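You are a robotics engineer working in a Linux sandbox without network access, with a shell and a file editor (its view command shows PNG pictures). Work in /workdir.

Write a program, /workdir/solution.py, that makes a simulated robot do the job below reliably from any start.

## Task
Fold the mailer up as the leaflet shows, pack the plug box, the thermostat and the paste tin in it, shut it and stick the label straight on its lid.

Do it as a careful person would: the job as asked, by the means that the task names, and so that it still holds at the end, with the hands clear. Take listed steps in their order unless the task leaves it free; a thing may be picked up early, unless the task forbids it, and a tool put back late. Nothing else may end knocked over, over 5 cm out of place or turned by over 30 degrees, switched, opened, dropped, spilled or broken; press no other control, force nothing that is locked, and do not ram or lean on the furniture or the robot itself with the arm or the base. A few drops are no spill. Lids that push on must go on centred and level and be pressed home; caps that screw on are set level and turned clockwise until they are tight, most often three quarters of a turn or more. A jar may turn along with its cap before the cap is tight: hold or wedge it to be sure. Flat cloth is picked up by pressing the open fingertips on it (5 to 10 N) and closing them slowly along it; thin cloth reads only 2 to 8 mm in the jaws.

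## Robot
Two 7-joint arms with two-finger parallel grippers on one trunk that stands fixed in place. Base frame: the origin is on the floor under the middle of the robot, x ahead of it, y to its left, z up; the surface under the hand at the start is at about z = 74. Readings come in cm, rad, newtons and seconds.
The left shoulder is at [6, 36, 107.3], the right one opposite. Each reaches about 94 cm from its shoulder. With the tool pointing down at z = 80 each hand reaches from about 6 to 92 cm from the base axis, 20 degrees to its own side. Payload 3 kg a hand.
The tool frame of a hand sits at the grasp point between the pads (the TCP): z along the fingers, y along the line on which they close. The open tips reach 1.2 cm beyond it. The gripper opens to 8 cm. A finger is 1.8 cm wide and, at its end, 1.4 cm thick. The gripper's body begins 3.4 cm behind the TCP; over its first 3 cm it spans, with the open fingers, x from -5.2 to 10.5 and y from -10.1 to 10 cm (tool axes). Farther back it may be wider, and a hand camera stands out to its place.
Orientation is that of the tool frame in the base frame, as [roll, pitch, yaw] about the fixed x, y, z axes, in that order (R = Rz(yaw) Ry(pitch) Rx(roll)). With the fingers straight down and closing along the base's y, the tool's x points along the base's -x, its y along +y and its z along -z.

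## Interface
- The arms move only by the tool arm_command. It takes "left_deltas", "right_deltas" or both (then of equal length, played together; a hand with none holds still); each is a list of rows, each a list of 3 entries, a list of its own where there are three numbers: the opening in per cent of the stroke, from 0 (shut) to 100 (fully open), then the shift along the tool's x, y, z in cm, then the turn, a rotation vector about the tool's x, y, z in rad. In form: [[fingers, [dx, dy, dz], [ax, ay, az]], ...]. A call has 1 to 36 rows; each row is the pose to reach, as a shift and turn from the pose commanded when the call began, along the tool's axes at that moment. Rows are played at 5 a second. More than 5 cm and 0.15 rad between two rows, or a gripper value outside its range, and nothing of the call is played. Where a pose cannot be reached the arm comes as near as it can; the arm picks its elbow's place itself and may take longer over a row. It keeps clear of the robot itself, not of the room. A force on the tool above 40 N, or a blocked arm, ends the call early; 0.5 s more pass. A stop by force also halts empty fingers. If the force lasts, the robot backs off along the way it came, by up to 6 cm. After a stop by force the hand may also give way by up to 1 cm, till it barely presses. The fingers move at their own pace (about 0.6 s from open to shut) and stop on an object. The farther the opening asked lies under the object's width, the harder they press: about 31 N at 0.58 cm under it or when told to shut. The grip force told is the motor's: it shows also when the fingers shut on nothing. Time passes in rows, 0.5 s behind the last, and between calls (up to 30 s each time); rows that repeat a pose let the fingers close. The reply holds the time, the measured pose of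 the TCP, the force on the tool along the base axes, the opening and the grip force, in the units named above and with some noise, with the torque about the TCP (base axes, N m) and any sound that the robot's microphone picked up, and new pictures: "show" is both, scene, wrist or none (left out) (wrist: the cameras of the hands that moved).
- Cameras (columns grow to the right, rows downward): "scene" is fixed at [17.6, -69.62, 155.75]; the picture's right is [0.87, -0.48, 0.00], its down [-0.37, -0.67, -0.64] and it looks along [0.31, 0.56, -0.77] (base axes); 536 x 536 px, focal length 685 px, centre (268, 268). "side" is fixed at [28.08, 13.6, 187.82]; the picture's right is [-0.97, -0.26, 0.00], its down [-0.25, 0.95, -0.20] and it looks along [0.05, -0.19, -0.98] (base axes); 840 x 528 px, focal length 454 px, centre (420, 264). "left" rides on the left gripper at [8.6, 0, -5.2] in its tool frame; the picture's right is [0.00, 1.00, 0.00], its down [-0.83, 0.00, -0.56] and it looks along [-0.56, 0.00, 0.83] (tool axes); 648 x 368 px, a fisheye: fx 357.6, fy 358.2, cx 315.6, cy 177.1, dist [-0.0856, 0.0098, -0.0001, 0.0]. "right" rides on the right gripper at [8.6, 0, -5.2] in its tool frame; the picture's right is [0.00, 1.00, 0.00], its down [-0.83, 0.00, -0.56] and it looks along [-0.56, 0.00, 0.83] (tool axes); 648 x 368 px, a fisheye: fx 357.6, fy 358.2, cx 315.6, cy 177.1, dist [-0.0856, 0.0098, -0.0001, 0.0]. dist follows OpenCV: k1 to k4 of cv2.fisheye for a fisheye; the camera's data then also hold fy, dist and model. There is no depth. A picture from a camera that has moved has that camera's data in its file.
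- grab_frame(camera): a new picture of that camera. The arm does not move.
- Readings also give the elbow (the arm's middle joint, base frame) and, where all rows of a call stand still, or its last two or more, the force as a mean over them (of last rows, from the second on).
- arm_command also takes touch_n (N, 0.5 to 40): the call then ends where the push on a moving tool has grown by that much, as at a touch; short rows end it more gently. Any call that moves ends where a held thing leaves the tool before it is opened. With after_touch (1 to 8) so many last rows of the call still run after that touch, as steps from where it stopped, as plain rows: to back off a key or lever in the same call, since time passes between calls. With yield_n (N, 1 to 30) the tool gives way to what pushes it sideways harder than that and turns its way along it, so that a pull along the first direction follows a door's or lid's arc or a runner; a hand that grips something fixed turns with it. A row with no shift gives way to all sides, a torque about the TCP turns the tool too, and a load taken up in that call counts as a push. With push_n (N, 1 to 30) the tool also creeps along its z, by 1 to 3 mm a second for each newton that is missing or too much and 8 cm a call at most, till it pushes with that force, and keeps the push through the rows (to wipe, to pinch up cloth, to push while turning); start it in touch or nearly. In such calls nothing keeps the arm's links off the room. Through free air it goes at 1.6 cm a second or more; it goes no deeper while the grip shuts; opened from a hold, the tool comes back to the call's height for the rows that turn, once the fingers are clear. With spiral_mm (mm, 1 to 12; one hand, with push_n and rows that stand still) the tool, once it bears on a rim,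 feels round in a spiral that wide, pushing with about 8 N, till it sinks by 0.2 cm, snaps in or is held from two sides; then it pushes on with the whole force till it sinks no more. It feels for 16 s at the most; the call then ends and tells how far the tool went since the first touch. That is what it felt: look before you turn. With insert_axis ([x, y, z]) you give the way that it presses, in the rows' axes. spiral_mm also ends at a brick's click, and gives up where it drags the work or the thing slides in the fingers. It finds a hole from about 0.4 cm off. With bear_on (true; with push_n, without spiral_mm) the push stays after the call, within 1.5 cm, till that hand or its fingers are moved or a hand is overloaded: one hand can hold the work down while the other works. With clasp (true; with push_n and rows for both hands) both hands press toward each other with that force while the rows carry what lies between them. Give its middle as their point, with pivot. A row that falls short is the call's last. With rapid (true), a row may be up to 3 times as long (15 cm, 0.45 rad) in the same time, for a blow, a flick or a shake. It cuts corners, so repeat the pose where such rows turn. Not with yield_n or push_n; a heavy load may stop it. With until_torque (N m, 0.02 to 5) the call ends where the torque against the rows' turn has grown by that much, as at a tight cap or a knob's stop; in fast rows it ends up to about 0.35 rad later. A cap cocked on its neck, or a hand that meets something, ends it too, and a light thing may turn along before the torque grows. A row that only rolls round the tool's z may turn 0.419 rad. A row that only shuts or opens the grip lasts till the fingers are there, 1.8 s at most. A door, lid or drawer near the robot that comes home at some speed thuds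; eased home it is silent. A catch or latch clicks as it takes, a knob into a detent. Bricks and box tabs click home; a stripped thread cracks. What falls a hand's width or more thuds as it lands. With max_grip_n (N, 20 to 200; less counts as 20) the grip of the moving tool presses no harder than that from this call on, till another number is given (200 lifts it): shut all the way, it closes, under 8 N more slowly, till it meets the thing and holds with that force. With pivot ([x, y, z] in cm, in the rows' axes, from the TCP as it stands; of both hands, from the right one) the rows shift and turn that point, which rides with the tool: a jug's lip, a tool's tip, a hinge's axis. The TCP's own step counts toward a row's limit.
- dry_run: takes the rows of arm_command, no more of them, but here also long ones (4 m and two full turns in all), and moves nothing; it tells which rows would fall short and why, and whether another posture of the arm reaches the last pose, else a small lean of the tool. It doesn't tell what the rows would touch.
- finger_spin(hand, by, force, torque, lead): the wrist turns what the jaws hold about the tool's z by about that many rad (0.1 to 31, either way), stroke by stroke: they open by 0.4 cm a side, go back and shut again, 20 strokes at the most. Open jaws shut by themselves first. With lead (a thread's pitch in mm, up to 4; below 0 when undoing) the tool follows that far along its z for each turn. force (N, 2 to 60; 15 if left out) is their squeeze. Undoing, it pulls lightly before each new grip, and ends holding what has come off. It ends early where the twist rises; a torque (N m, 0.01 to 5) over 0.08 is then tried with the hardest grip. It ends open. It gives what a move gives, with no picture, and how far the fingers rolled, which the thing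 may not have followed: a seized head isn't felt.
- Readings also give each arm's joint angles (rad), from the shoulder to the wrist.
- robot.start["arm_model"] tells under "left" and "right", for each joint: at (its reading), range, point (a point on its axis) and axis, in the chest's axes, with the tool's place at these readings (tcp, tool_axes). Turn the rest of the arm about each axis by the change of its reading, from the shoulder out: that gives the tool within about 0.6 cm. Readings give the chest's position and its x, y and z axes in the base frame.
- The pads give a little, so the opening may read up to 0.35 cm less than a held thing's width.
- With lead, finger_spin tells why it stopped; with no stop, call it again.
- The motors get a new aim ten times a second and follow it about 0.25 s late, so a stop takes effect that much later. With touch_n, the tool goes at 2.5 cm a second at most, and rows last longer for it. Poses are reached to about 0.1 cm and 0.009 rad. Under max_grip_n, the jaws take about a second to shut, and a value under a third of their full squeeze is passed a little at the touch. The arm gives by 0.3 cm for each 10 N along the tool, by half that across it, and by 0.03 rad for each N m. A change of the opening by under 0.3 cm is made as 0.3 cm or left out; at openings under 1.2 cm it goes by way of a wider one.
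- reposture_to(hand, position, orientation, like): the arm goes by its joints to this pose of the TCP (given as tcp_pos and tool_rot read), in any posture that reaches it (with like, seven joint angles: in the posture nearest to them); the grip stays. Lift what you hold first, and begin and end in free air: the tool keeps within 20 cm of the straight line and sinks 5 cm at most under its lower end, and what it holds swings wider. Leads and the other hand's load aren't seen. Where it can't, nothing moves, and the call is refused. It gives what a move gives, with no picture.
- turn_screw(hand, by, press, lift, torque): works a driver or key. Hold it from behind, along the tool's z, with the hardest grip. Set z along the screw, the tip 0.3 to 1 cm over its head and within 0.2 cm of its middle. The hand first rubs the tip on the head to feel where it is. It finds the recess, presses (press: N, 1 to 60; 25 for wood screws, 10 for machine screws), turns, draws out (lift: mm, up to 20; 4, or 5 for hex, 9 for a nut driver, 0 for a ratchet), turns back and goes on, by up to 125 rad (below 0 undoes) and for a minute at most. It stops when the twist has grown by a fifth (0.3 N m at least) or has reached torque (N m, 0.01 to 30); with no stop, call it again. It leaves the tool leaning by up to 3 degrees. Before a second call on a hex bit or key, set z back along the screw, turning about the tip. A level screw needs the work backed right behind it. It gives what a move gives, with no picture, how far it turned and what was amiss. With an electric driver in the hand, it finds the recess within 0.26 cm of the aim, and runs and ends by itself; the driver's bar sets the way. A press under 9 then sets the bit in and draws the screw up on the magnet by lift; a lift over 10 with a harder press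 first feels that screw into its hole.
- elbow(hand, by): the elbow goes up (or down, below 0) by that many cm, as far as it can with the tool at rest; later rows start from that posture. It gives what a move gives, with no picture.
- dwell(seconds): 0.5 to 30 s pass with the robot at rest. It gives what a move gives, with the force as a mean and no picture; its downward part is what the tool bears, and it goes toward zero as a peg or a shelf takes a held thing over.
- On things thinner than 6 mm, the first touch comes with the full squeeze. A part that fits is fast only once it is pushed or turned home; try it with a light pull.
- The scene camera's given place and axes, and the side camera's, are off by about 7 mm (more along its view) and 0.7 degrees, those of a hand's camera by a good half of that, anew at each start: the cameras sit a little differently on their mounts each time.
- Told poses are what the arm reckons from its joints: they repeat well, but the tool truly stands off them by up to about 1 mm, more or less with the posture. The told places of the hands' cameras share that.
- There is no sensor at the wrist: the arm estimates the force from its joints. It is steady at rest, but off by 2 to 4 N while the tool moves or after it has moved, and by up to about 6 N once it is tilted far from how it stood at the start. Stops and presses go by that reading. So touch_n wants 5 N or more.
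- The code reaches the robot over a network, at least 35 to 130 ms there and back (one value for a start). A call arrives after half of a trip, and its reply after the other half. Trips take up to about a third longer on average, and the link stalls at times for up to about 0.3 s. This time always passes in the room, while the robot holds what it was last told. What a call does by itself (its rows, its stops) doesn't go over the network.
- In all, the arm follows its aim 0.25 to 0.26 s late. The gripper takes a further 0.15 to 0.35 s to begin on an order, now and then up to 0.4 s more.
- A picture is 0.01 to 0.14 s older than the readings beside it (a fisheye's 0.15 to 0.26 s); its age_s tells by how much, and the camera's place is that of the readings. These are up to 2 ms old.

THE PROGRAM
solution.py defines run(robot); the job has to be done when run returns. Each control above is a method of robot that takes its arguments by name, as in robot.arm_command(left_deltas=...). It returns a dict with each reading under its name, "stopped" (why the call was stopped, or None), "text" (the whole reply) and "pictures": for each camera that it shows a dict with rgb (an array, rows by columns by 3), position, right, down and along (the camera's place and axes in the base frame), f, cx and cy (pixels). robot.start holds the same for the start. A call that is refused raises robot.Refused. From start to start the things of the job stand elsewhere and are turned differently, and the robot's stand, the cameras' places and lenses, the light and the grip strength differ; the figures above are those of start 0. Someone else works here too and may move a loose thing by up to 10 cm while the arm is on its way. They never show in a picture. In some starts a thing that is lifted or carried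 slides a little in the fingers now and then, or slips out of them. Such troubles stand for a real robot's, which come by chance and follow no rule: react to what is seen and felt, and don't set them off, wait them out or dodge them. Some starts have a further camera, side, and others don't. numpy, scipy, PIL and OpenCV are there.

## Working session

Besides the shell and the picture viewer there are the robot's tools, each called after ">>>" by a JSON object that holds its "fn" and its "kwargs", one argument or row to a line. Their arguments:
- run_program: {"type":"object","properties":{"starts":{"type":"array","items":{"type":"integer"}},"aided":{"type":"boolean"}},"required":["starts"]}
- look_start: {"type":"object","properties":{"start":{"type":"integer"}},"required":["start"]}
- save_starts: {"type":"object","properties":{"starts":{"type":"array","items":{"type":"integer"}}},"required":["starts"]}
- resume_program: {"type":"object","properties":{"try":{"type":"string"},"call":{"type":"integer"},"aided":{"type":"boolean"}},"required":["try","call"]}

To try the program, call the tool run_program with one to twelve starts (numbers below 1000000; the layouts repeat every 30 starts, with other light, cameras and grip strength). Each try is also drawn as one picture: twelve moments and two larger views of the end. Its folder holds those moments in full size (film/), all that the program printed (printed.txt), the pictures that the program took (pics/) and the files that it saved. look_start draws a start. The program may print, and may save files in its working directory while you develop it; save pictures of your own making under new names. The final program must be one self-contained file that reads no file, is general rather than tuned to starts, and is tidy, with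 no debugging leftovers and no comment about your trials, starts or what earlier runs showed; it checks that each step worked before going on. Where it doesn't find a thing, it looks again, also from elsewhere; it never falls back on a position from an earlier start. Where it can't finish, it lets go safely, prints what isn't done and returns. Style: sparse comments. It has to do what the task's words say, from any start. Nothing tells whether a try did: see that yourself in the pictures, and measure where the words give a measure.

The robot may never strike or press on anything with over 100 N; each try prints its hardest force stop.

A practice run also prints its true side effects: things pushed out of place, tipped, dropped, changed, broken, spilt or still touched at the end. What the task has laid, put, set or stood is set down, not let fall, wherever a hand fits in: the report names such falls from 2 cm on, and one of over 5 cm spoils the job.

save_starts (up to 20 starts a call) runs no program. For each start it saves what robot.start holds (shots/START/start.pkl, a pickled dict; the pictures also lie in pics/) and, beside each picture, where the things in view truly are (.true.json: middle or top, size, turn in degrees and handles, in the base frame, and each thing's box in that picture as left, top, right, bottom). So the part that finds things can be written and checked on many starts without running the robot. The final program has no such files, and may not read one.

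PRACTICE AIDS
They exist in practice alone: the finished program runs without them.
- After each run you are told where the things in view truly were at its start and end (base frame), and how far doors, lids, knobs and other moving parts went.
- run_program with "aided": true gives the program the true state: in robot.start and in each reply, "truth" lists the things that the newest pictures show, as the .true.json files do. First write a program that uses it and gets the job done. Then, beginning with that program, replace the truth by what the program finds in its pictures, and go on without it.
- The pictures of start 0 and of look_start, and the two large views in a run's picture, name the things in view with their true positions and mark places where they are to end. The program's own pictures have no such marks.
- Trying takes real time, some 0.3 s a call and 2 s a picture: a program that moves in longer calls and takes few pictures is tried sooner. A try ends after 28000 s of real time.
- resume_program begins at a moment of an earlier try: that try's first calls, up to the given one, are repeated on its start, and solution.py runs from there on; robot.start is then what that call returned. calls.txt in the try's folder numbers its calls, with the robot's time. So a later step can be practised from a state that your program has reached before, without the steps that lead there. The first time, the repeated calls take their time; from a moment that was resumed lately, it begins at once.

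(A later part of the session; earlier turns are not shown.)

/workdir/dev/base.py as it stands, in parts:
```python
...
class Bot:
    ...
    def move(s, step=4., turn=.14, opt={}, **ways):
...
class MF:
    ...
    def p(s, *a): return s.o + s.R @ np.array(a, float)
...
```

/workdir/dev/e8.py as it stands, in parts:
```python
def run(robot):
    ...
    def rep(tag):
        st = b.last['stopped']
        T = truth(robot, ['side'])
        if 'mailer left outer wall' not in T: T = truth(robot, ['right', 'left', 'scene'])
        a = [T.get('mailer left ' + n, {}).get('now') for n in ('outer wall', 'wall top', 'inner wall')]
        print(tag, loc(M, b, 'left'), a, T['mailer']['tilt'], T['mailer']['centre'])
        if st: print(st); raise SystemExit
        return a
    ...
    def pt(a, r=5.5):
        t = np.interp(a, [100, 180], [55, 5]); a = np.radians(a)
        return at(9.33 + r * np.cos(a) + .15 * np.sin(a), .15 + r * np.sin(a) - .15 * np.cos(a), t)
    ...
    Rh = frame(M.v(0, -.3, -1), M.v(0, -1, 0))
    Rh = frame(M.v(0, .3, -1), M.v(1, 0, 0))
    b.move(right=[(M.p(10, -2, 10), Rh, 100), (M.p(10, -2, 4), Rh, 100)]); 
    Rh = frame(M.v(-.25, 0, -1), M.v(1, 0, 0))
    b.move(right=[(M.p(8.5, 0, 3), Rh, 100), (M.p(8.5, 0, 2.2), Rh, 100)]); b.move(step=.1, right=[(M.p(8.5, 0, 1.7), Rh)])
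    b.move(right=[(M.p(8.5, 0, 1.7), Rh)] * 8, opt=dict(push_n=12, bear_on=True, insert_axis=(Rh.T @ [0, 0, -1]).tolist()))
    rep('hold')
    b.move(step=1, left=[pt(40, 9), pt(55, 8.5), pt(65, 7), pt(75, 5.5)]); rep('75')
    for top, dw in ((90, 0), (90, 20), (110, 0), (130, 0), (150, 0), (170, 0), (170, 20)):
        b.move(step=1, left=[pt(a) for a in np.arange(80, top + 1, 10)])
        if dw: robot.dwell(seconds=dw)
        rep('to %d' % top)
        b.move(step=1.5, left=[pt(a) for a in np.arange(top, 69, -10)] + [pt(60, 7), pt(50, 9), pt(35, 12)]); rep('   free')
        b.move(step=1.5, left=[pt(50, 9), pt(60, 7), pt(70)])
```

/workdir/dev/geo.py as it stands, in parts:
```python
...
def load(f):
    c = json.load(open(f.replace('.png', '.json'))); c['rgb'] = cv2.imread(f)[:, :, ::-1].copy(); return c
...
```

>>> {"fn": "resume_program", "kwargs": {
  "try": "018_start15",
  "call": 101,
  "aided": true
}}

```text
start 15: the program ran to its end; ended at 190 s after 40 calls; force stops 2, the hardest at 52 N; side effects: order box is still touched; order box front is still touched; order box left side is still touched; picture: runs/019_start15/film.png
truly, at the start (base frame, cm): mailer middle [54.0, -5.3, 74.1], turned -83.0 degrees; plug box middle [47.8, 32.7, 74.9], turned -22.0 degrees; mailer inside top [54.4, -5.3, 74.3], turned -83.0 degrees; thermostat middle [82.0, 23.6, 76.2], turned 160.0 degrees; paste tin middle [58.5, 25.8, 75.2], turned 167.0 degrees; label middle [64.7, -35.7, 81.5], turned -121.0 degrees; label feeder middle [66.9, -37.0, 77.7], turned -121.0 degrees; mailer left inner wall middle [51.6, 14.3, 74.1], turned to 0.0 degrees (shut 90.0, open 0.0); mailer right inner wall middle [56.4, -24.9, 74.1], turned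 to 0.0 degrees (shut 90.0, open 0.0); mailer right wall top middle [56.0, -21.4, 74.1], turned to 0.0 degrees (shut 90.0, open 0.0); mailer right outer wall middle [55.5, -17.8, 74.1], turned to 0.0 degrees (shut 90.0, open 0.0); mailer right back ear middle [64.6, -15.9, 74.1], turned to 0.0 degrees (shut 90.0, open 0.0); mailer left wall top middle [52.1, 10.8, 74.1], turned to 0.0 degrees (shut 90.0, open 0.0); mailer left outer wall middle [52.5, 7.2, 74.1], turned to 0.0 degrees (shut 90.0, open 0.0); mailer right front ear middle [46.2, -18.1, 74.1], turned to -0.0 degrees (shut 90.0, open 0.0); mailer right lid wing middle [73.9, -13.6, 74.1], turned to 0.0 degrees (shut 90.0, open 0.0)
truly, at the end (base frame, cm): mailer middle [55.7, -6.4, 74.1], turned -83.0 degrees; plug box middle [47.8, 32.7, 74.9], turned -22.0 degrees; mailer inside top [56.1, -6.3, 74.3], turned -83.0 degrees; thermostat middle [82.0, 23.6, 76.2], turned 160.0 degrees; paste tin middle [58.5, 25.8, 75.2], turned 167.0 degrees; label middle [64.7, -35.7, 81.5], turned -121.0 degrees; mailer left outer wall middle [54.9, 0.4, 76.3], turned to 139.0 degrees (shut 90.0, open 0.0); mailer left wall top middle [55.2, -2.3, 78.6], turned to 4.4 degrees (shut 90.0, open 0.0); mailer left inner wall middle [55.5, -5.1, 80.7], turned to 0.7 degrees (shut 90.0, open 0.0); mailer right outer wall middle [57.2, -18.9, 74.2], turned to 0.1 degrees (shut 90.0, open 0.0); mailer right wall top middle [57.6, -22.4, 74.2], turned to -0.0 degrees (shut 90.0, open 0.0); mailer right front ear middle [47.9, -19.1, 74.2], turned to 0.9 degrees (shut 90.0, open 0.0); mailer front wall middle [46.4, -7.5, 74.2], turned to 0.0 degrees (shut 90.0, open 0.0); mailer left front ear middle [45.1, 4.2, 74.2],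 turned to 0.2 degrees (shut 90.0, open 0.0); mailer left back ear middle [63.5, 6.4, 74.2], turned to 0.5 degrees (shut 90.0, open 0.0); mailer right back ear middle [66.3, -16.9, 74.2], turned to 1.1 degrees (shut 90.0, open 0.0)
truly, parts that move: mailer left inner wall turns from 90 (shut) to 0 (open) degrees: 0 at the start, -1.5 to 10 on the way, 0.7 at the end; mailer right inner wall turns from 90 (shut) to 0 (open) degrees: 0 at the start, 0 to 0 on the way, -0 at the end; mailer right wall top turns from 90 (shut) to 0 (open) degrees: 0 at the start, 0 to 0 on the way, -0 at the end; mailer right outer wall turns from 90 (shut) to 0 (open) degrees: 0 at the start, 0 to 4.1 on the way, 0.1 at the end; mailer right back ear turns from 90 (shut) to 0 (open) degrees: 0 at the start, 0 to 3.8 on the way, 1.1 at the end; mailer left wall top turns from 90 (shut) to 0 (open) degrees: 0 at the start, 0 to 15.9 on the way, 4.4 at the end; mailer left outer wall turns from 90 (shut) to 0 (open) degrees: 0 at the start, 0 to 142.8 on the way, 139 at the end; mailer right front ear turns from 90 (shut) to 0 (open) degrees: -0 at the start, -0 to 3.8 on the way, 0.9 at the end
now l [-24.41  -0.14   7.19] F [ 2.7 -1.5 -1.5] [35.4, 6.2, 1.4] 0 [54.7, -4.3, 74.1]
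hold l [-24.4   -0.13   7.2 ] F [ 3.  -0.4 -2.9] [34.8, 6.1, 1.3] 0 [54.8, -4.2, 74.1]
75 l [-12.45   0.06   5.49] F [-0.2 -0.3 -3.9] [67.2, 5.6, 1.2] 4 [54.8, -4.2, 74.8]
to 90 l [-11.03   0.07   5.76] F [-1.1 -1.5 -4.2] [89.7, 5.6, 1.2] 2 [54.8, -4.2, 74.4]
   free l [-20.75   0.05   6.88] F [ 3.5  0.  -4.2] [41.2, 5.6, 1.1] 0 [54.8, -4.2, 74.1]
to 90 l [-11.09   0.07   5.69] F [-0.4 -0.9 -3.4] [90.6, 4.7, 1.1] 0 [54.8, -4.2, 74.2]
   free l [-20.75   0.04   6.89] F [ 3.3 -0.5 -3.9] [50.6, 4.7, 1.1] 0 [54.8, -4.2, 74.1]
to 110 l [-9.22  0.13  5.6 ] F [-0.3 -0.2 -3.1] [110.7, 4.5, 1.0] 0 [54.8, -4.2, 74.1]
   free l [-20.76   0.03   6.92] F [ 4.1 -0.4 -4. ] [55.0, 4.5, 1.0] 0 [54.8, -4.2, 74.1]
STOP stopped in row 7 (left hand): the force on the tool passed its limit at 40 N (the readings [[53.46, 9.52, 80.46]]
to 130 l [-7.44  0.03  4.9 ] F [-0.  -1.3 -2.3] [128.1, 4.1, 0.9] 0 [55.0, -4.5, 74.2]
   free l [-20.72  -0.07   6.92] F [ 4.3  0.2 -3.3] [63.8, 4.1, 0.9] 0 [54.9, -4.6, 74.1]
to 150 l [-5.99  0.05  4.22] F [-5.  -2.3  5. ] [141.0, 4.2, 0.8] 0 [55.1, -5.1, 74.1]
   free l [-20.76  -0.     6.89] F [ 3.7  0.  -4.1] [71.6, 4.3, 0.8] 0 [55.1, -5.1, 74.1]
to 170 l [-5.13  0.36  4.05] F [-11.6  -5.2  31.7] [142.7, 4.3, 0.7] 0 [55.5, -6.0, 74.1]
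STOP stopped in row 2 (left hand): the force on the tool passed its limit at 52 N (the readings [[54.67, 0.64, 78.27]]
   free l [-4.96  0.49  4.27] F [0.7 0.7 0.3] [138.8, 4.4, 0.7] 0 [55.7, -6.4, 74.1]
stopped in row 2 (left hand): the force on the tool passed its limit at 52 N (the readings are from after the stop); the commanded pose is now the measured one
```

View /workdir/runs/019_start15/film.png

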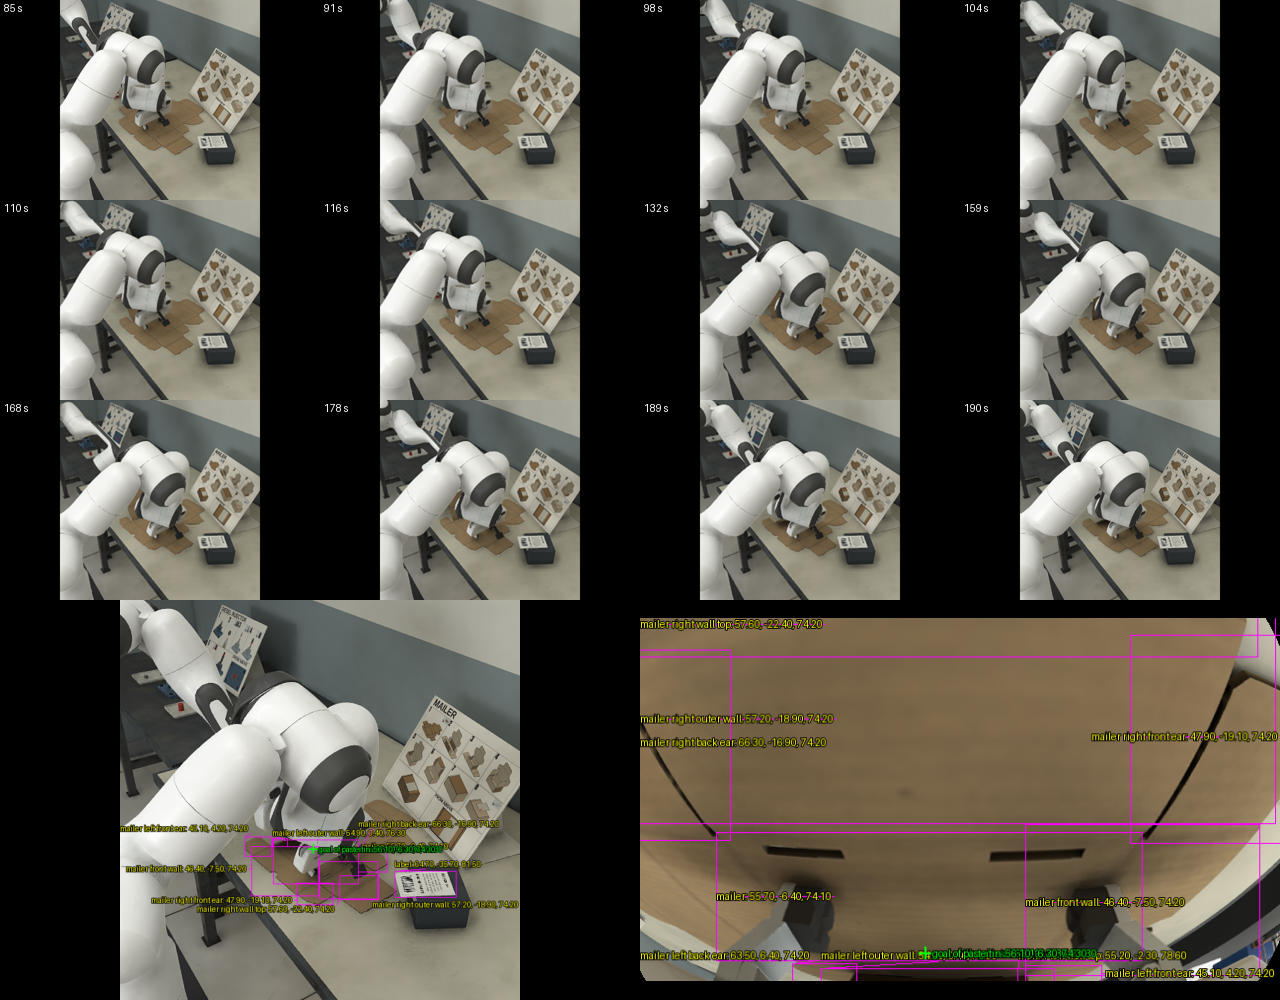

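```bash
cd /workdir; ls runs/019_start15 runs/019_start15/film; cat shots/0/pics/000_side.true.json | head -c 5000
```

```text
runs/019_start15:
calls.txt
film
film.png
pics
printed.txt
solution.py

runs/019_start15/film:
00_85s.png
01_91s.png
02_98s.png
03_104s.png
04_110s.png
05_116s.png
06_132s.png
07_159s.png
08_168s.png
09_178s.png
10_189s.png
11_190s.png
{"time_s": 0.0, "things": [{"name": "mailer", "centre": [50.2, -6.7, 74.1], "size": [18.6, 12.3, 0.3], "yaw": 32.0, "tilt": 0, "foot_top_z": [74.0, 74.3], "box": [314, 223, 398, 290]}, {"name": "plug box", "centre": [36.8, 36.4, 74.9], "size": [10.5, 4.5, 1.8], "yaw": -70.0, "tilt": 0, "foot_top_z": [74.0, 75.8], "box": [345, 420, 368, 470]}, {"name": "mailer inside", "top": [50.0, -6.3, 74.3], "size": [14.2, 9.6], "yaw": 32.0}, {"name": "thermostat", "centre": [53.7, 36.0, 76.2], "size": [5.2, 5.2, 4.4], "yaw": 71.0, "tilt": 0, "foot_top_z": [74.0, 78.3]}, {"name": "paste tin", "centre": [61.8, 37.8, 75.2], "size": [4.9, 4.9, 2.5], "yaw": -117.0, "tilt": 0, "foot_top_z": [74.0, 76.5]}, {"name": "label", "centre": [39.9, -37.1, 81.5], "size": [7.6, 11.4, 0.0], "yaw": -61.0, "tilt": 0, "foot_top_z": [81.4, 81.6], "box": [411, 142, 452, 164]}, {"name": "mailer front wall", "centre": [55.2, -14.6, 74.1], "moves": "turns", "axis": [-0.85, -0.53, 0.0], "pivot": [53.4, -11.9, 74.1], "now": 0.0, "shut_open": [90.0, 0.0], "box": [309, 201, 383, 243]}, {"name": "mailer right front ear", "centre": [65.1, -8.3, 74.1], "handles": [[66.7, -6.8, 74.1]], "moves": "turns", "axis": [0.53, -0.85, 0.0], "pivot": [62.8, -9.9, 74.1], "now": -0.0, "shut_open": [90.0, 0.0], "box": [289, 221, 315, 248]}, {"name": "mailer left front ear", "centre": [45.1, -20.7, 74.1], "handles": [[43.1, -21.6, 74.1]], "moves": "turns", "axis": [-0.53, 0.85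, 0.0], "pivot": [47.6, -19.5, 74.1], "now": -0.0, "shut_open": [90.0, 0.0], "box": [376, 199, 403, 223]}, {"name": "mailer right outer wall", "centre": [60.9, 0.0, 74.1], "moves": "turns", "axis": [0.53, -0.85, 0.0], "pivot": [58.1, -1.7, 74.1], "now": 0.0, "shut_open": [90.0, 0.0], "box": [289, 244, 326, 298]}, {"name": "mailer right lid wing", "centre": [49.3, 14.9, 74.1], "handles": [[50.6, 17.2, 74.1]], "moves": "turns", "axis": [0.53, -0.85, 0.0], "pivot": [47.3, 13.4, 74.1], "now": 0.0, "shut_open": [90.0, 0.0], "box": [321, 315, 347, 350]}, {"name": "mailer left outer wall", "centre": [39.5, -13.3, 74.1], "moves": "turns", "axis": [-0.53, 0.85, 0.0], "pivot": [42.3, -11.6, 74.1], "now": 0.0, "shut_open": [90.0, 0.0], "box": [384, 216, 423, 268]}, {"name": "mailer right wall top", "centre": [63.9, 1.9, 74.1], "moves": "turns", "axis": [0.53, -0.85, 0.0], "pivot": [63.6, 1.7, 74.1], "now": 0.0, "shut_open": [90.0, 0.0], "box": [287, 252, 300, 297]}, {"name": "mailer back wall", "centre": [45.2, 1.3, 74.1], "moves": "turns", "axis": [0.85, 0.53, 0.0], "pivot": [46.9, -1.4, 74.1], "now": -0.0, "shut_open": [90.0, 0.0], "box": [327, 269, 404, 314]}, {"name": "mailer tuck flap", "centre": [35.6, 16.7, 74.1], "handles": [[34.5, 18.5, 74.1]], "moves": "turns", "axis": [0.85, 0.53, 0.0], "pivot": [37.1, 14.2, 74.1], "now": -0.0, "shut_open": [90.0, 0.0], "box": [355, 341, 417, 379]}, {"name": "mailer left wall top", "centre": [36.5, -15.2, 74.1], "moves": "turns", "axis": [-0.53, 0.85, 0.0], "pivot": [36.8, -15.1, 74.1], "now": 0.0, "shut_open": [90.0, 0.0], "box": [409, 217, 424, 260]}]}
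```

```bash
cd /workdir; ls pics | head -50; ls runs; ls start0/pics
```

```text
a.png
sheet0.png
sheet1.png
sheet2.png
003_start0
004_start0
005_start0
006_start15
007_start15
008_start15
009_start15
010_start15
011_start15
012_start15
013_start15
014_start15
015_start15
016_start15
017_start15
018_start15
019_start15
000_left.json
000_left.png
000_right.json
000_right.png
000_scene.json
000_scene.png
000_side.json
000_side.png
```

View /workdir/start0/pics/000_scene.png

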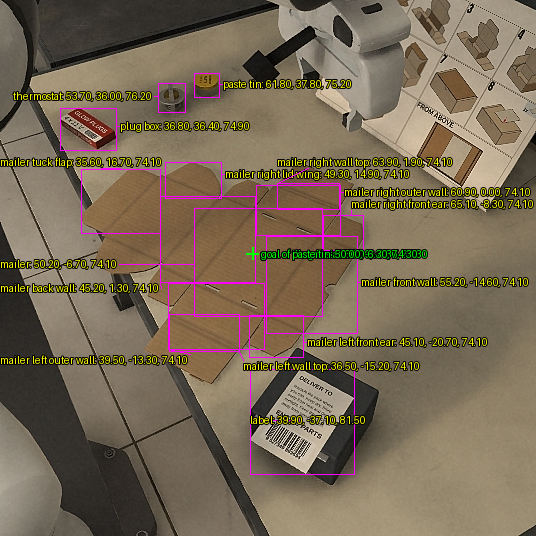

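```bash
cd /workdir; for d in runs/00[345]*; do echo $d; ls $d/pics; done; ls -la pics
```

```text
runs/003_start0
000_left.json
000_left.png
000_right.json
000_right.png
000_scene.json
000_scene.png
000_side.json
000_side.png
002_side.json
002_side.png
003_scene.json
003_scene.png
005_right.json
005_right.png
007_right.json
007_right.png
010_right.json
010_right.png
013_right.json
013_right.png
014_scene.json
014_scene.png
015_side.json
015_side.png
runs/004_start0
000_left.json
000_left.png
000_right.json
000_right.png
000_scene.json
000_scene.png
000_side.json
000_side.png
004_right.json
004_right.png
008_right.json
008_right.png
011_right.json
011_right.png
015_right.json
015_right.png
018_right.json
018_right.png
022_right.json
022_right.png
025_right.json
025_right.png
029_right.json
029_right.png
032_right.json
032_right.png
037_right.json
037_right.png
042_right.json
042_right.png
045_right.json
045_right.png
050_right.json
050_right.png
055_right.json
055_right.png
056_scene.json
056_scene.png
057_left.json
057_left.png
runs/005_start0
000_left.json
000_left.png
000_right.json
000_right.png
000_scene.json
000_scene.png
000_side.json
000_side.png
005_right.json
005_right.png
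010_right.json
010_right.png
013_right.json
013_right.png
018_right.json
018_right.png
021_right.json
021_right.png
026_right.json
026_right.png
031_right.json
031_right.png
032_scene.json
032_scene.png
total 12056
drwxr-xr-x 2 agent agent    4096 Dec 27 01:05 .
drwxr-xr-x 7 agent agent    4096 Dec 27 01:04 ..
-rw-r--r-- 1 agent agent 2074815 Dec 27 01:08 a.png
-rw-r--r-- 1 agent agent 3513890 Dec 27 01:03 sheet0.png
-rw-r--r-- 1 agent agent 3357171 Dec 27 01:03 sheet1.png
-rw-r--r-- 1 agent agent 3386625 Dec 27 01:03 sheet2.png
```

View /workdir/pics/sheet0.png

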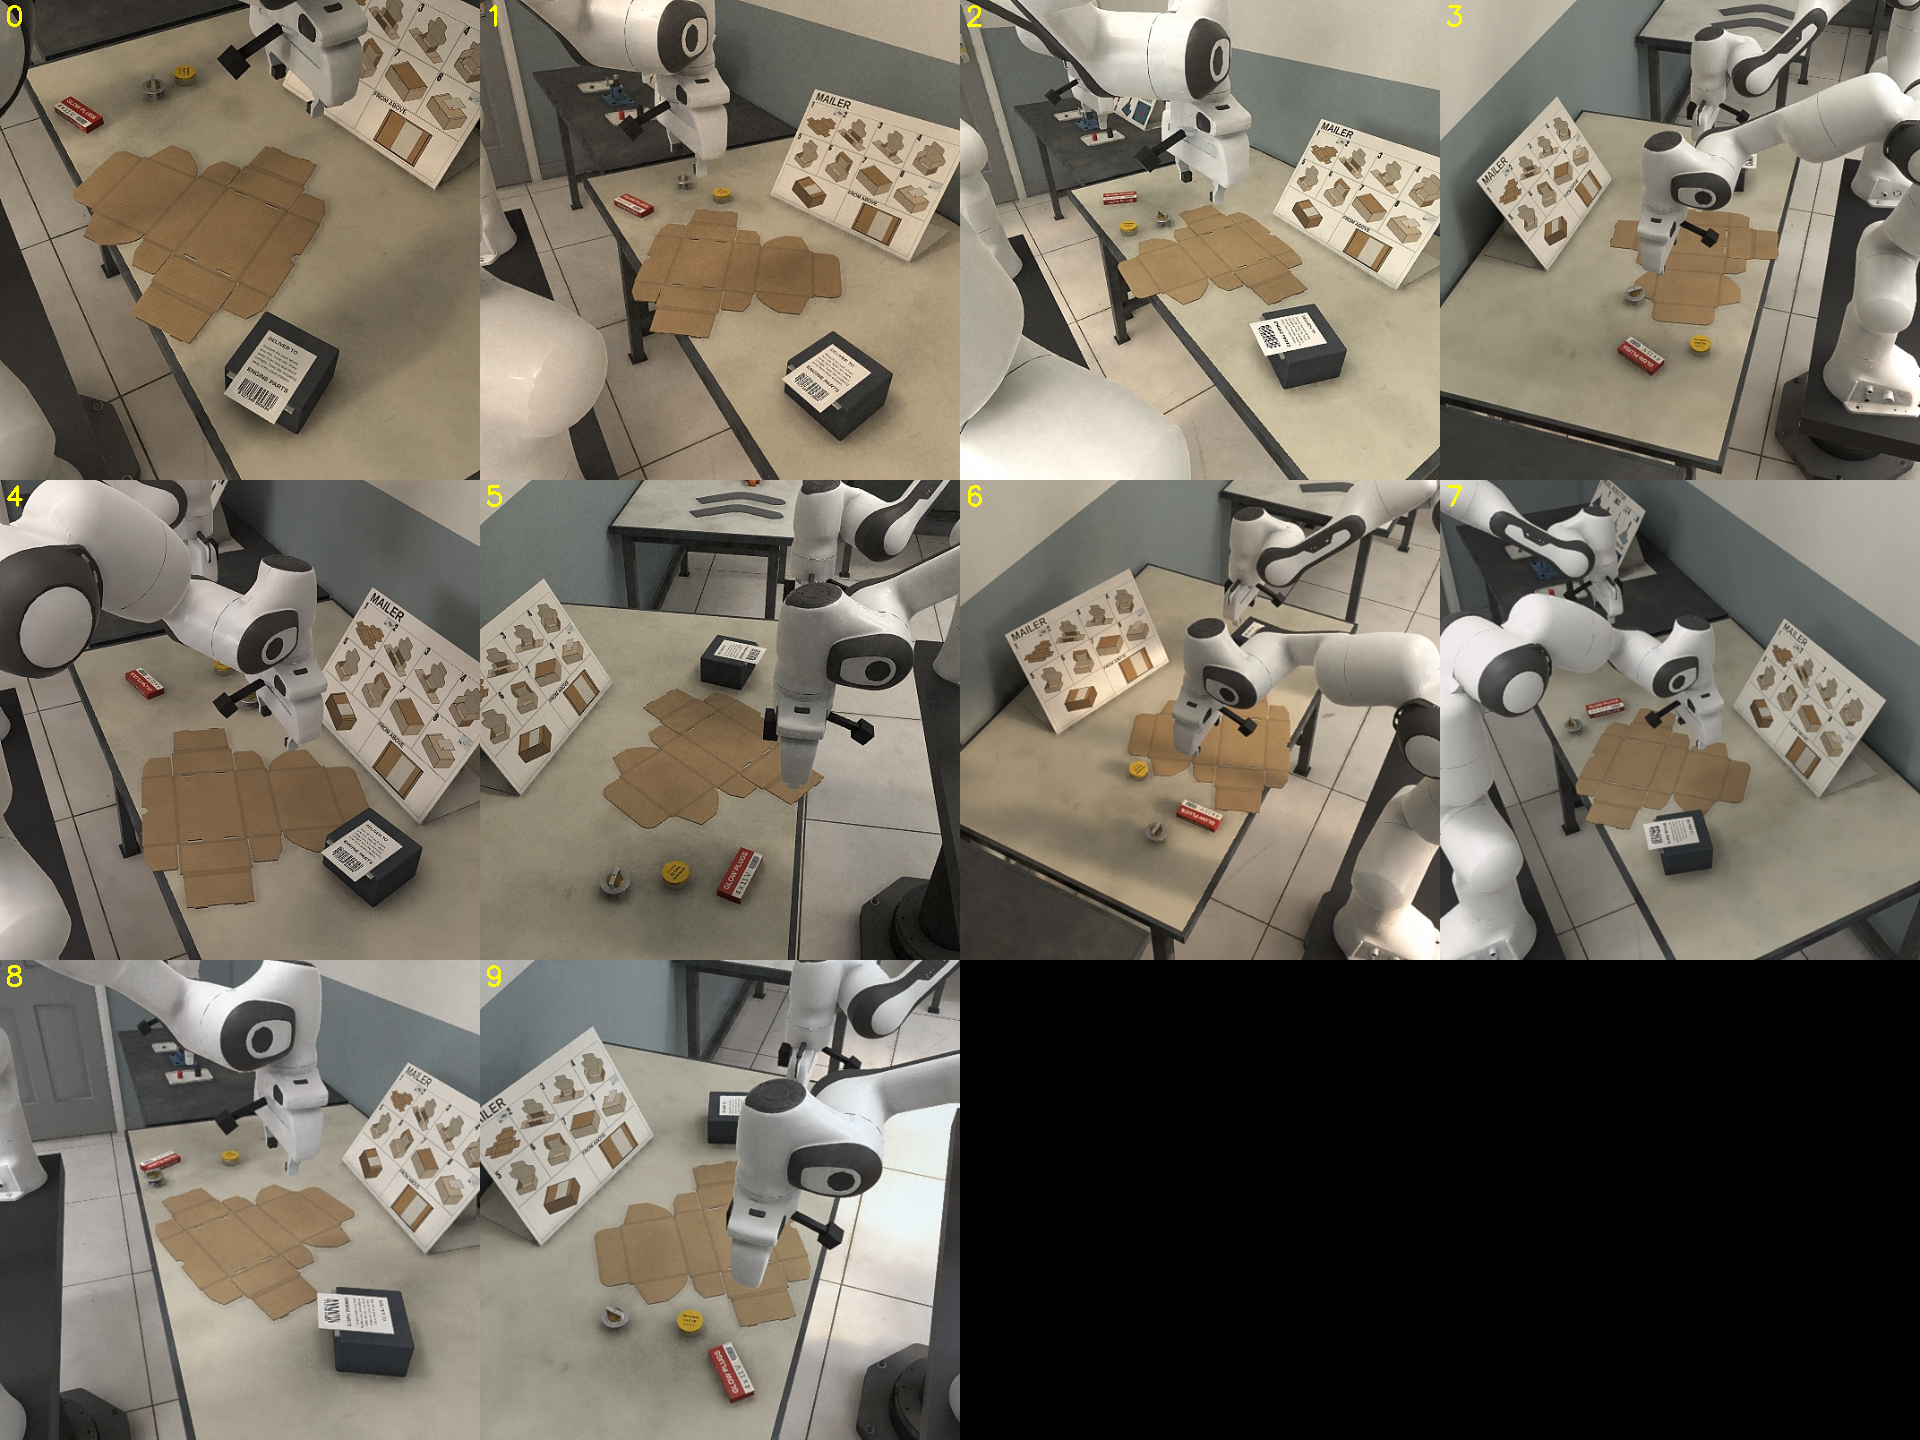

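```bash
cd /workdir; python -c "
import cv2,numpy as np
ims=[cv2.imread(f'runs/003_start0/pics/{n}_right.png') for n in ('005','007','010','013')]
cv2.imwrite('pics/b.png',np.vstack([np.hstack(ims[:2]),np.hstack(ims[2:])]))"
```

```text
(no output)
```

View /workdir/pics/b.png

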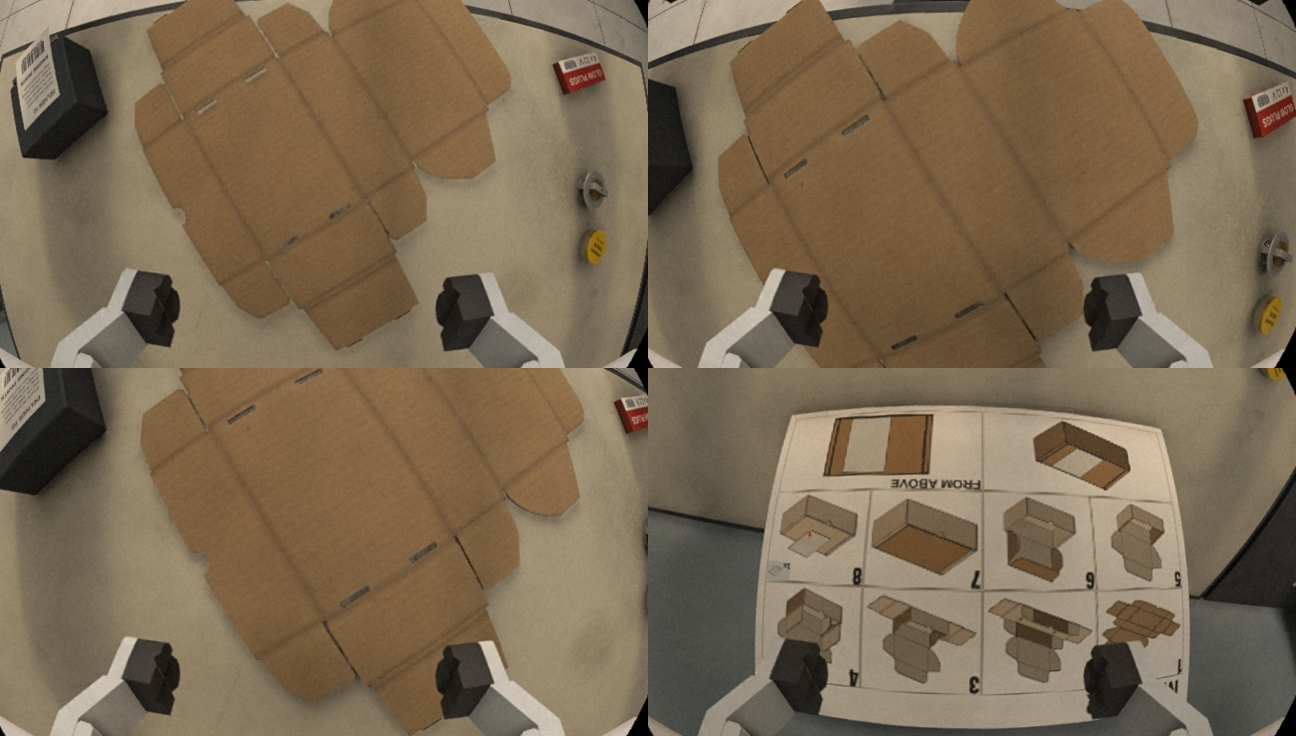

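```bash
cd /workdir; cat > dev/layouts.py <<'E'
import json,glob,numpy as np,cv2,pickle
def T(s):
    d={}
    for f in glob.glob(f'/workdir/shots/{s}/pics/*.true.json'):
        for t in json.load(open(f))['things']: d.setdefault(t['name'],t)
    return d
half=[(0,-12.65),(12,-12.4),(14.7,-10.9),(14.7,-6.3),(15.83,-6.15),(22.9,-5.8),(22.9,5.8),(15.83,6.15),(14.7,6.3),(14.7,10.9),(12,12.4),(8.3,12.8),(12,14.5),(13.9,18.3),(13.9,22),(8,24.3),(7.8,29),(6,30.5)]
OUT=np.array(half+[(-x,y) for x,y in half[::-1]])
def R2(a): a=np.radians(a); return np.array([[np.cos(a),-np.sin(a)],[np.sin(a),np.cos(a)]])
if __name__=='__main__':
    ims=[]
    for s in range(30):
        d=T(s); im=np.full((240,320,3),255,np.uint8); px=lambda P:np.int32(np.c_[160-np.array(P)[:,1]*2.5,240-(np.array(P)[:,0]-10)*2.5])
        for x in range(20,101,20): cv2.line(im,tuple(px([(x,-64)])[0]),tuple(px([(x,64)])[0]),(225,225,225))
        for y in range(-60,61,20): cv2.line(im,tuple(px([(0,y)])[0]),tuple(px([(110,y)])[0]),(225,225,225) if y else (150,150,150))
        m=d['mailer']; cv2.polylines(im,[px(OUT@R2(m['yaw']).T+m['centre'][:2])],True,(0,80,160),2)
        row=f"{s} M {m['centre'][:2]} {m['yaw']:.0f}"
        for n,c in (('plug box',(0,0,255)),('thermostat',(100,100,100)),('paste tin',(0,200,230)),('label feeder',(0,0,0)),('label',(255,0,0))):
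            if n in d:
                t=d[n]; a,b=t['size'][:2]; q=np.array([(a,b),(-a,b),(-a,-b),(a,-b)])/2
                cv2.polylines(im,[px(q@R2(t['yaw']).T+t['centre'][:2])],True,c,2)
                if n=='label': row+=f" L {t['centre'][:2]} {t['yaw']:.0f}"
        cv2.putText(im,str(s),(5,20),0,.7,(0,0,0),2); cv2.rectangle(im,(0,0),(319,239),(0,0,0)); ims.append(im); print(row)
    cv2.imwrite('/workdir/pics/layouts.png',np.vstack([np.hstack(ims[i:i+6]) for i in range(0,30,6)]))
E
python dev/layouts.py; python -c "
import pickle
s=pickle.load(open('/workdir/shots/15/start.pkl','rb'))
print(s.keys()); print(s['arm_model']['left']); print(s['arm_model']['right']); import matplotlib"
```

```text
0 M [50.2, -6.7] 32 L [39.9, -37.1] -61
1 M [48.1, 6.6] -126 L [48.5, -37.0] -78
2 M [62.6, 11.7] 85 L [47.5, -23.5] -109
3 M [52.7, 0.6] 9 L [47.3, -29.1] -81
4 M [44.1, -4.6] -106 L [61.1, -30.7] -75
5 M [62.8, 1.8] -36 L [63.1, -24.0] -103
6 M [52.1, -1.3] -69 L [61.7, -37.2] -96
7 M [51.9, -0.3] -131 L [47.0, -32.3] -105
8 M [52.4, -4.0] -73 L [64.3, -35.7] -112
9 M [58.9, 11.3] -60 L [68.0, -23.1] -74
10 M [54.4, 13.6] -79 L [68.0, -19.0] -87
11 M [69.6, 12.1] 127 L [70.1, -28.5] -91
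12 M [57.7, 12.8] -144 L [59.8, -26.8] -106
13 M [59.2, 5.0] -65 L [70.8, -22.8] -56
14 M [51.5, 17.2] -80 L [47.5, -24.0] -126
15 M [54.0, -5.3] -83 L [64.7, -35.7] -121
16 M [51.2, 4.1] -101 L [66.2, -21.6] -102
17 M [65.0, 17.1] 114 L [53.8, -18.9] -99
18 M [56.1, 9.4] 133 L [69.3, -35.1] -52
19 M [44.8, 2.9] -119 L [54.5, -37.5] -71
20 M [53.3, -0.4] -65 L [51.1, -37.4] -73
21 M [42.2, -8.9] -74 L [62.8, -27.5] -120
22 M [50.7, 1.9] -104 L [74.0, -23.6] -106
23 M [63.0, 7.5] -148 L [63.2, -25.1] -115
24 M [42.5, -7.3] -74 L [64.3, -30.3] -113
25 M [70.6, 10.4] 109 L [62.0, -34.9] -110
26 M [59.3, 0.7] -4 L [58.2, -24.4] -92
27 M [50.6, -0.6] -138 L [43.2, -37.1] -97
28 M [59.2, 15.3] 70 L [66.5, -18.1] -73
29 M [50.0, 12.4] -78 L [69.4, -13.7] -125
dict_keys(['stopped', 'text', 'clock', 'left_tcp_pos', 'left_tool_rot', 'left_wrist_force', 'left_torque', 'left_grip_width', 'left_grasp_force', 'left_joint angles', 'left_elbow', 'right_tcp_pos', 'right_tool_rot', 'right_wrist_force', 'right_torque', 'right_grip_width', 'right_grasp_force', 'right_joint angles', 'right_elbow', 'chest position', 'chest axes', 'pictures', 'arm_model'])
{'at': [0.08831, -0.1885, 0.09058, 2.32775, 0.0199, 1.00217, 0.16668], 'range': [[-2.86234, 2.86234], [-1.72788, 1.72788], [-2.86234, 2.86234], [0.10472, 3.03687], [-2.86234, 2.86234], [-0.57596, 3.12414], [-3.64774, 2.07694]], 'point': [[6.0, 36.0, 0.0], [6.0, 36.0, 0.0], [0.1, 36.52, 31.04], [8.08, 35.07, 32.58], [44.33, 28.81, 18.84], [44.33, 28.81, 18.84], [53.01, 27.35, 8.13]], 'axis': [[0.0, 0.0, -1.0], [0.0882, 0.9961, 0.0], [0.1866, -0.0165, -0.9823], [0.1764, 0.9842, 0.017], [-0.8307, 0.1396, 0.5389], [0.1658, 0.9862, 0.0002], [0.0004, -0.0002, 1.0]], 'slides': [False, False, False, False, False, False, False], 'tcp': [53.0, 27.35,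 -1.87], 'tool_axes': [[-1.0, -0.0001, 0.0004], [-0.0001, 1.0, 0.0002], [-0.0004, 0.0002, -1.0]]}
{'at': [0.09896, 0.03526, 0.08046, 2.00887, -0.00314, 1.09781, 0.18117], 'range': [[-2.86234, 2.86234], [-1.72788, 1.72788], [-2.86234, 2.86234], [0.10472, 3.03687], [-2.86234, 2.86234], [-0.57596, 3.12414], [-3.64774, 2.07694]], 'point': [[6.0, -36.0, 0.0], [6.0, -36.0, 0.0], [7.11, -35.89, 31.58], [15.22, -34.42, 31.29], [52.55, -27.62, 21.13], [52.55, -27.62, 21.13], [61.2, -26.04, 10.43]], 'axis': [[0.0, 0.0, 1.0], [-0.0988, 0.9951, 0.0], [0.035, 0.0035, 0.9994], [-0.1784, 0.984, 0.0028], [0.8756, 0.1601, -0.4557], [-0.1798, 0.9837, 0.0], [-0.0002, 0.0, -1.0]], 'slides': [False, False, False, False, False, False, False], 'tcp': [61.2, -26.04, 0.43], 'tool_axes': [[-1.0, 0.0003, 0.0002], [0.0003, 1.0, 0.0], [-0.0002, 0.0, -1.0]]}Traceback (most recent call last):
  File "<string>", line 4, in <module>
    print(s.keys()); print(s['arm_model']['left']); print(s['arm_model']['right']); import matplotlib
                                                                                    ^^^^^^^^^^^^^^^^^
ModuleNotFoundError: No module named 'matplotlib'
```

View /workdir/pics/layouts.png

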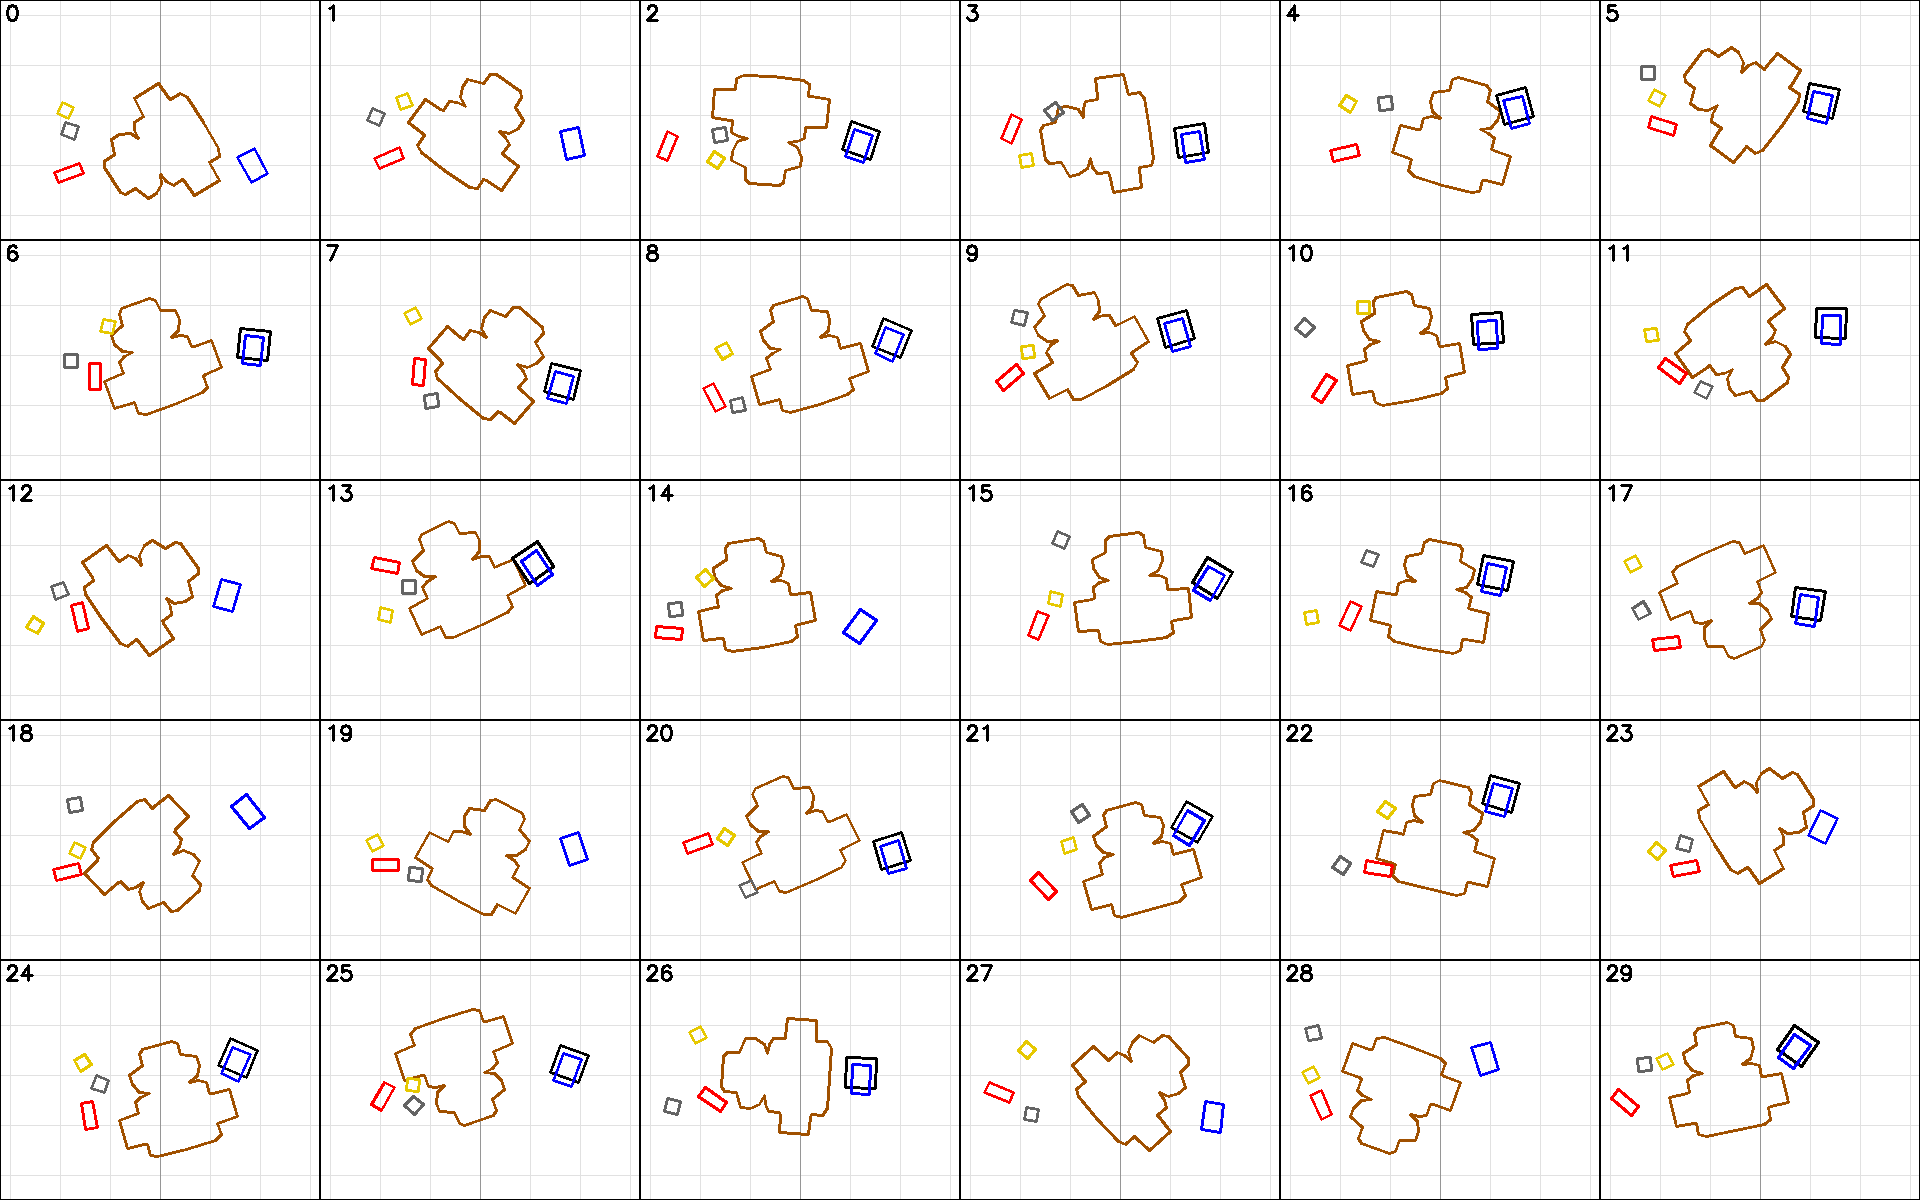

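```bash
cd /workdir; python - <<'E'
s=open('dev/e8.py').read()
i=s.index("    for top, dw in")
s=s[:i]+'''    back = lambda top: b.move(step=1.5, left=[pt(a) for a in np.arange(top, 69, -10)] + [pt(60, 7), pt(50, 9), pt(35, 12)])
    for top, dw in ((90, 0), (90, 5), (90, 25), (90, 30), (90, 60), (90, 120)):
        b.move(step=1, left=[pt(a) for a in np.arange(80, top + 1, 10)])
        for k in range(int(np.ceil(dw / 30))): robot.dwell(seconds=min(30, dw))
        back(top); rep('%d %d free' % (top, dw))
        b.move(step=1.5, left=[pt(50, 9), pt(60, 7), pt(70)])
    b.move(step=1, left=[pt(a) for a in np.arange(80, 126, 5)]); rep('125')
    b.move(right=[(M.p(10, 0, 8), Rh), (M.p(22, 0, 25), Rh)])
    for a in (140, 150, 160, 170, 176):
        b.move(step=.5, left=[pt(a)]); rep('to %d' % a)
    back(170); rep('free')
    robot.dwell(seconds=30); rep('later')
'''
open('dev/e9.py','w').write(s)
E
cat dev/base.py dev/e9.py > solution.py
```

```text
(no output)
```

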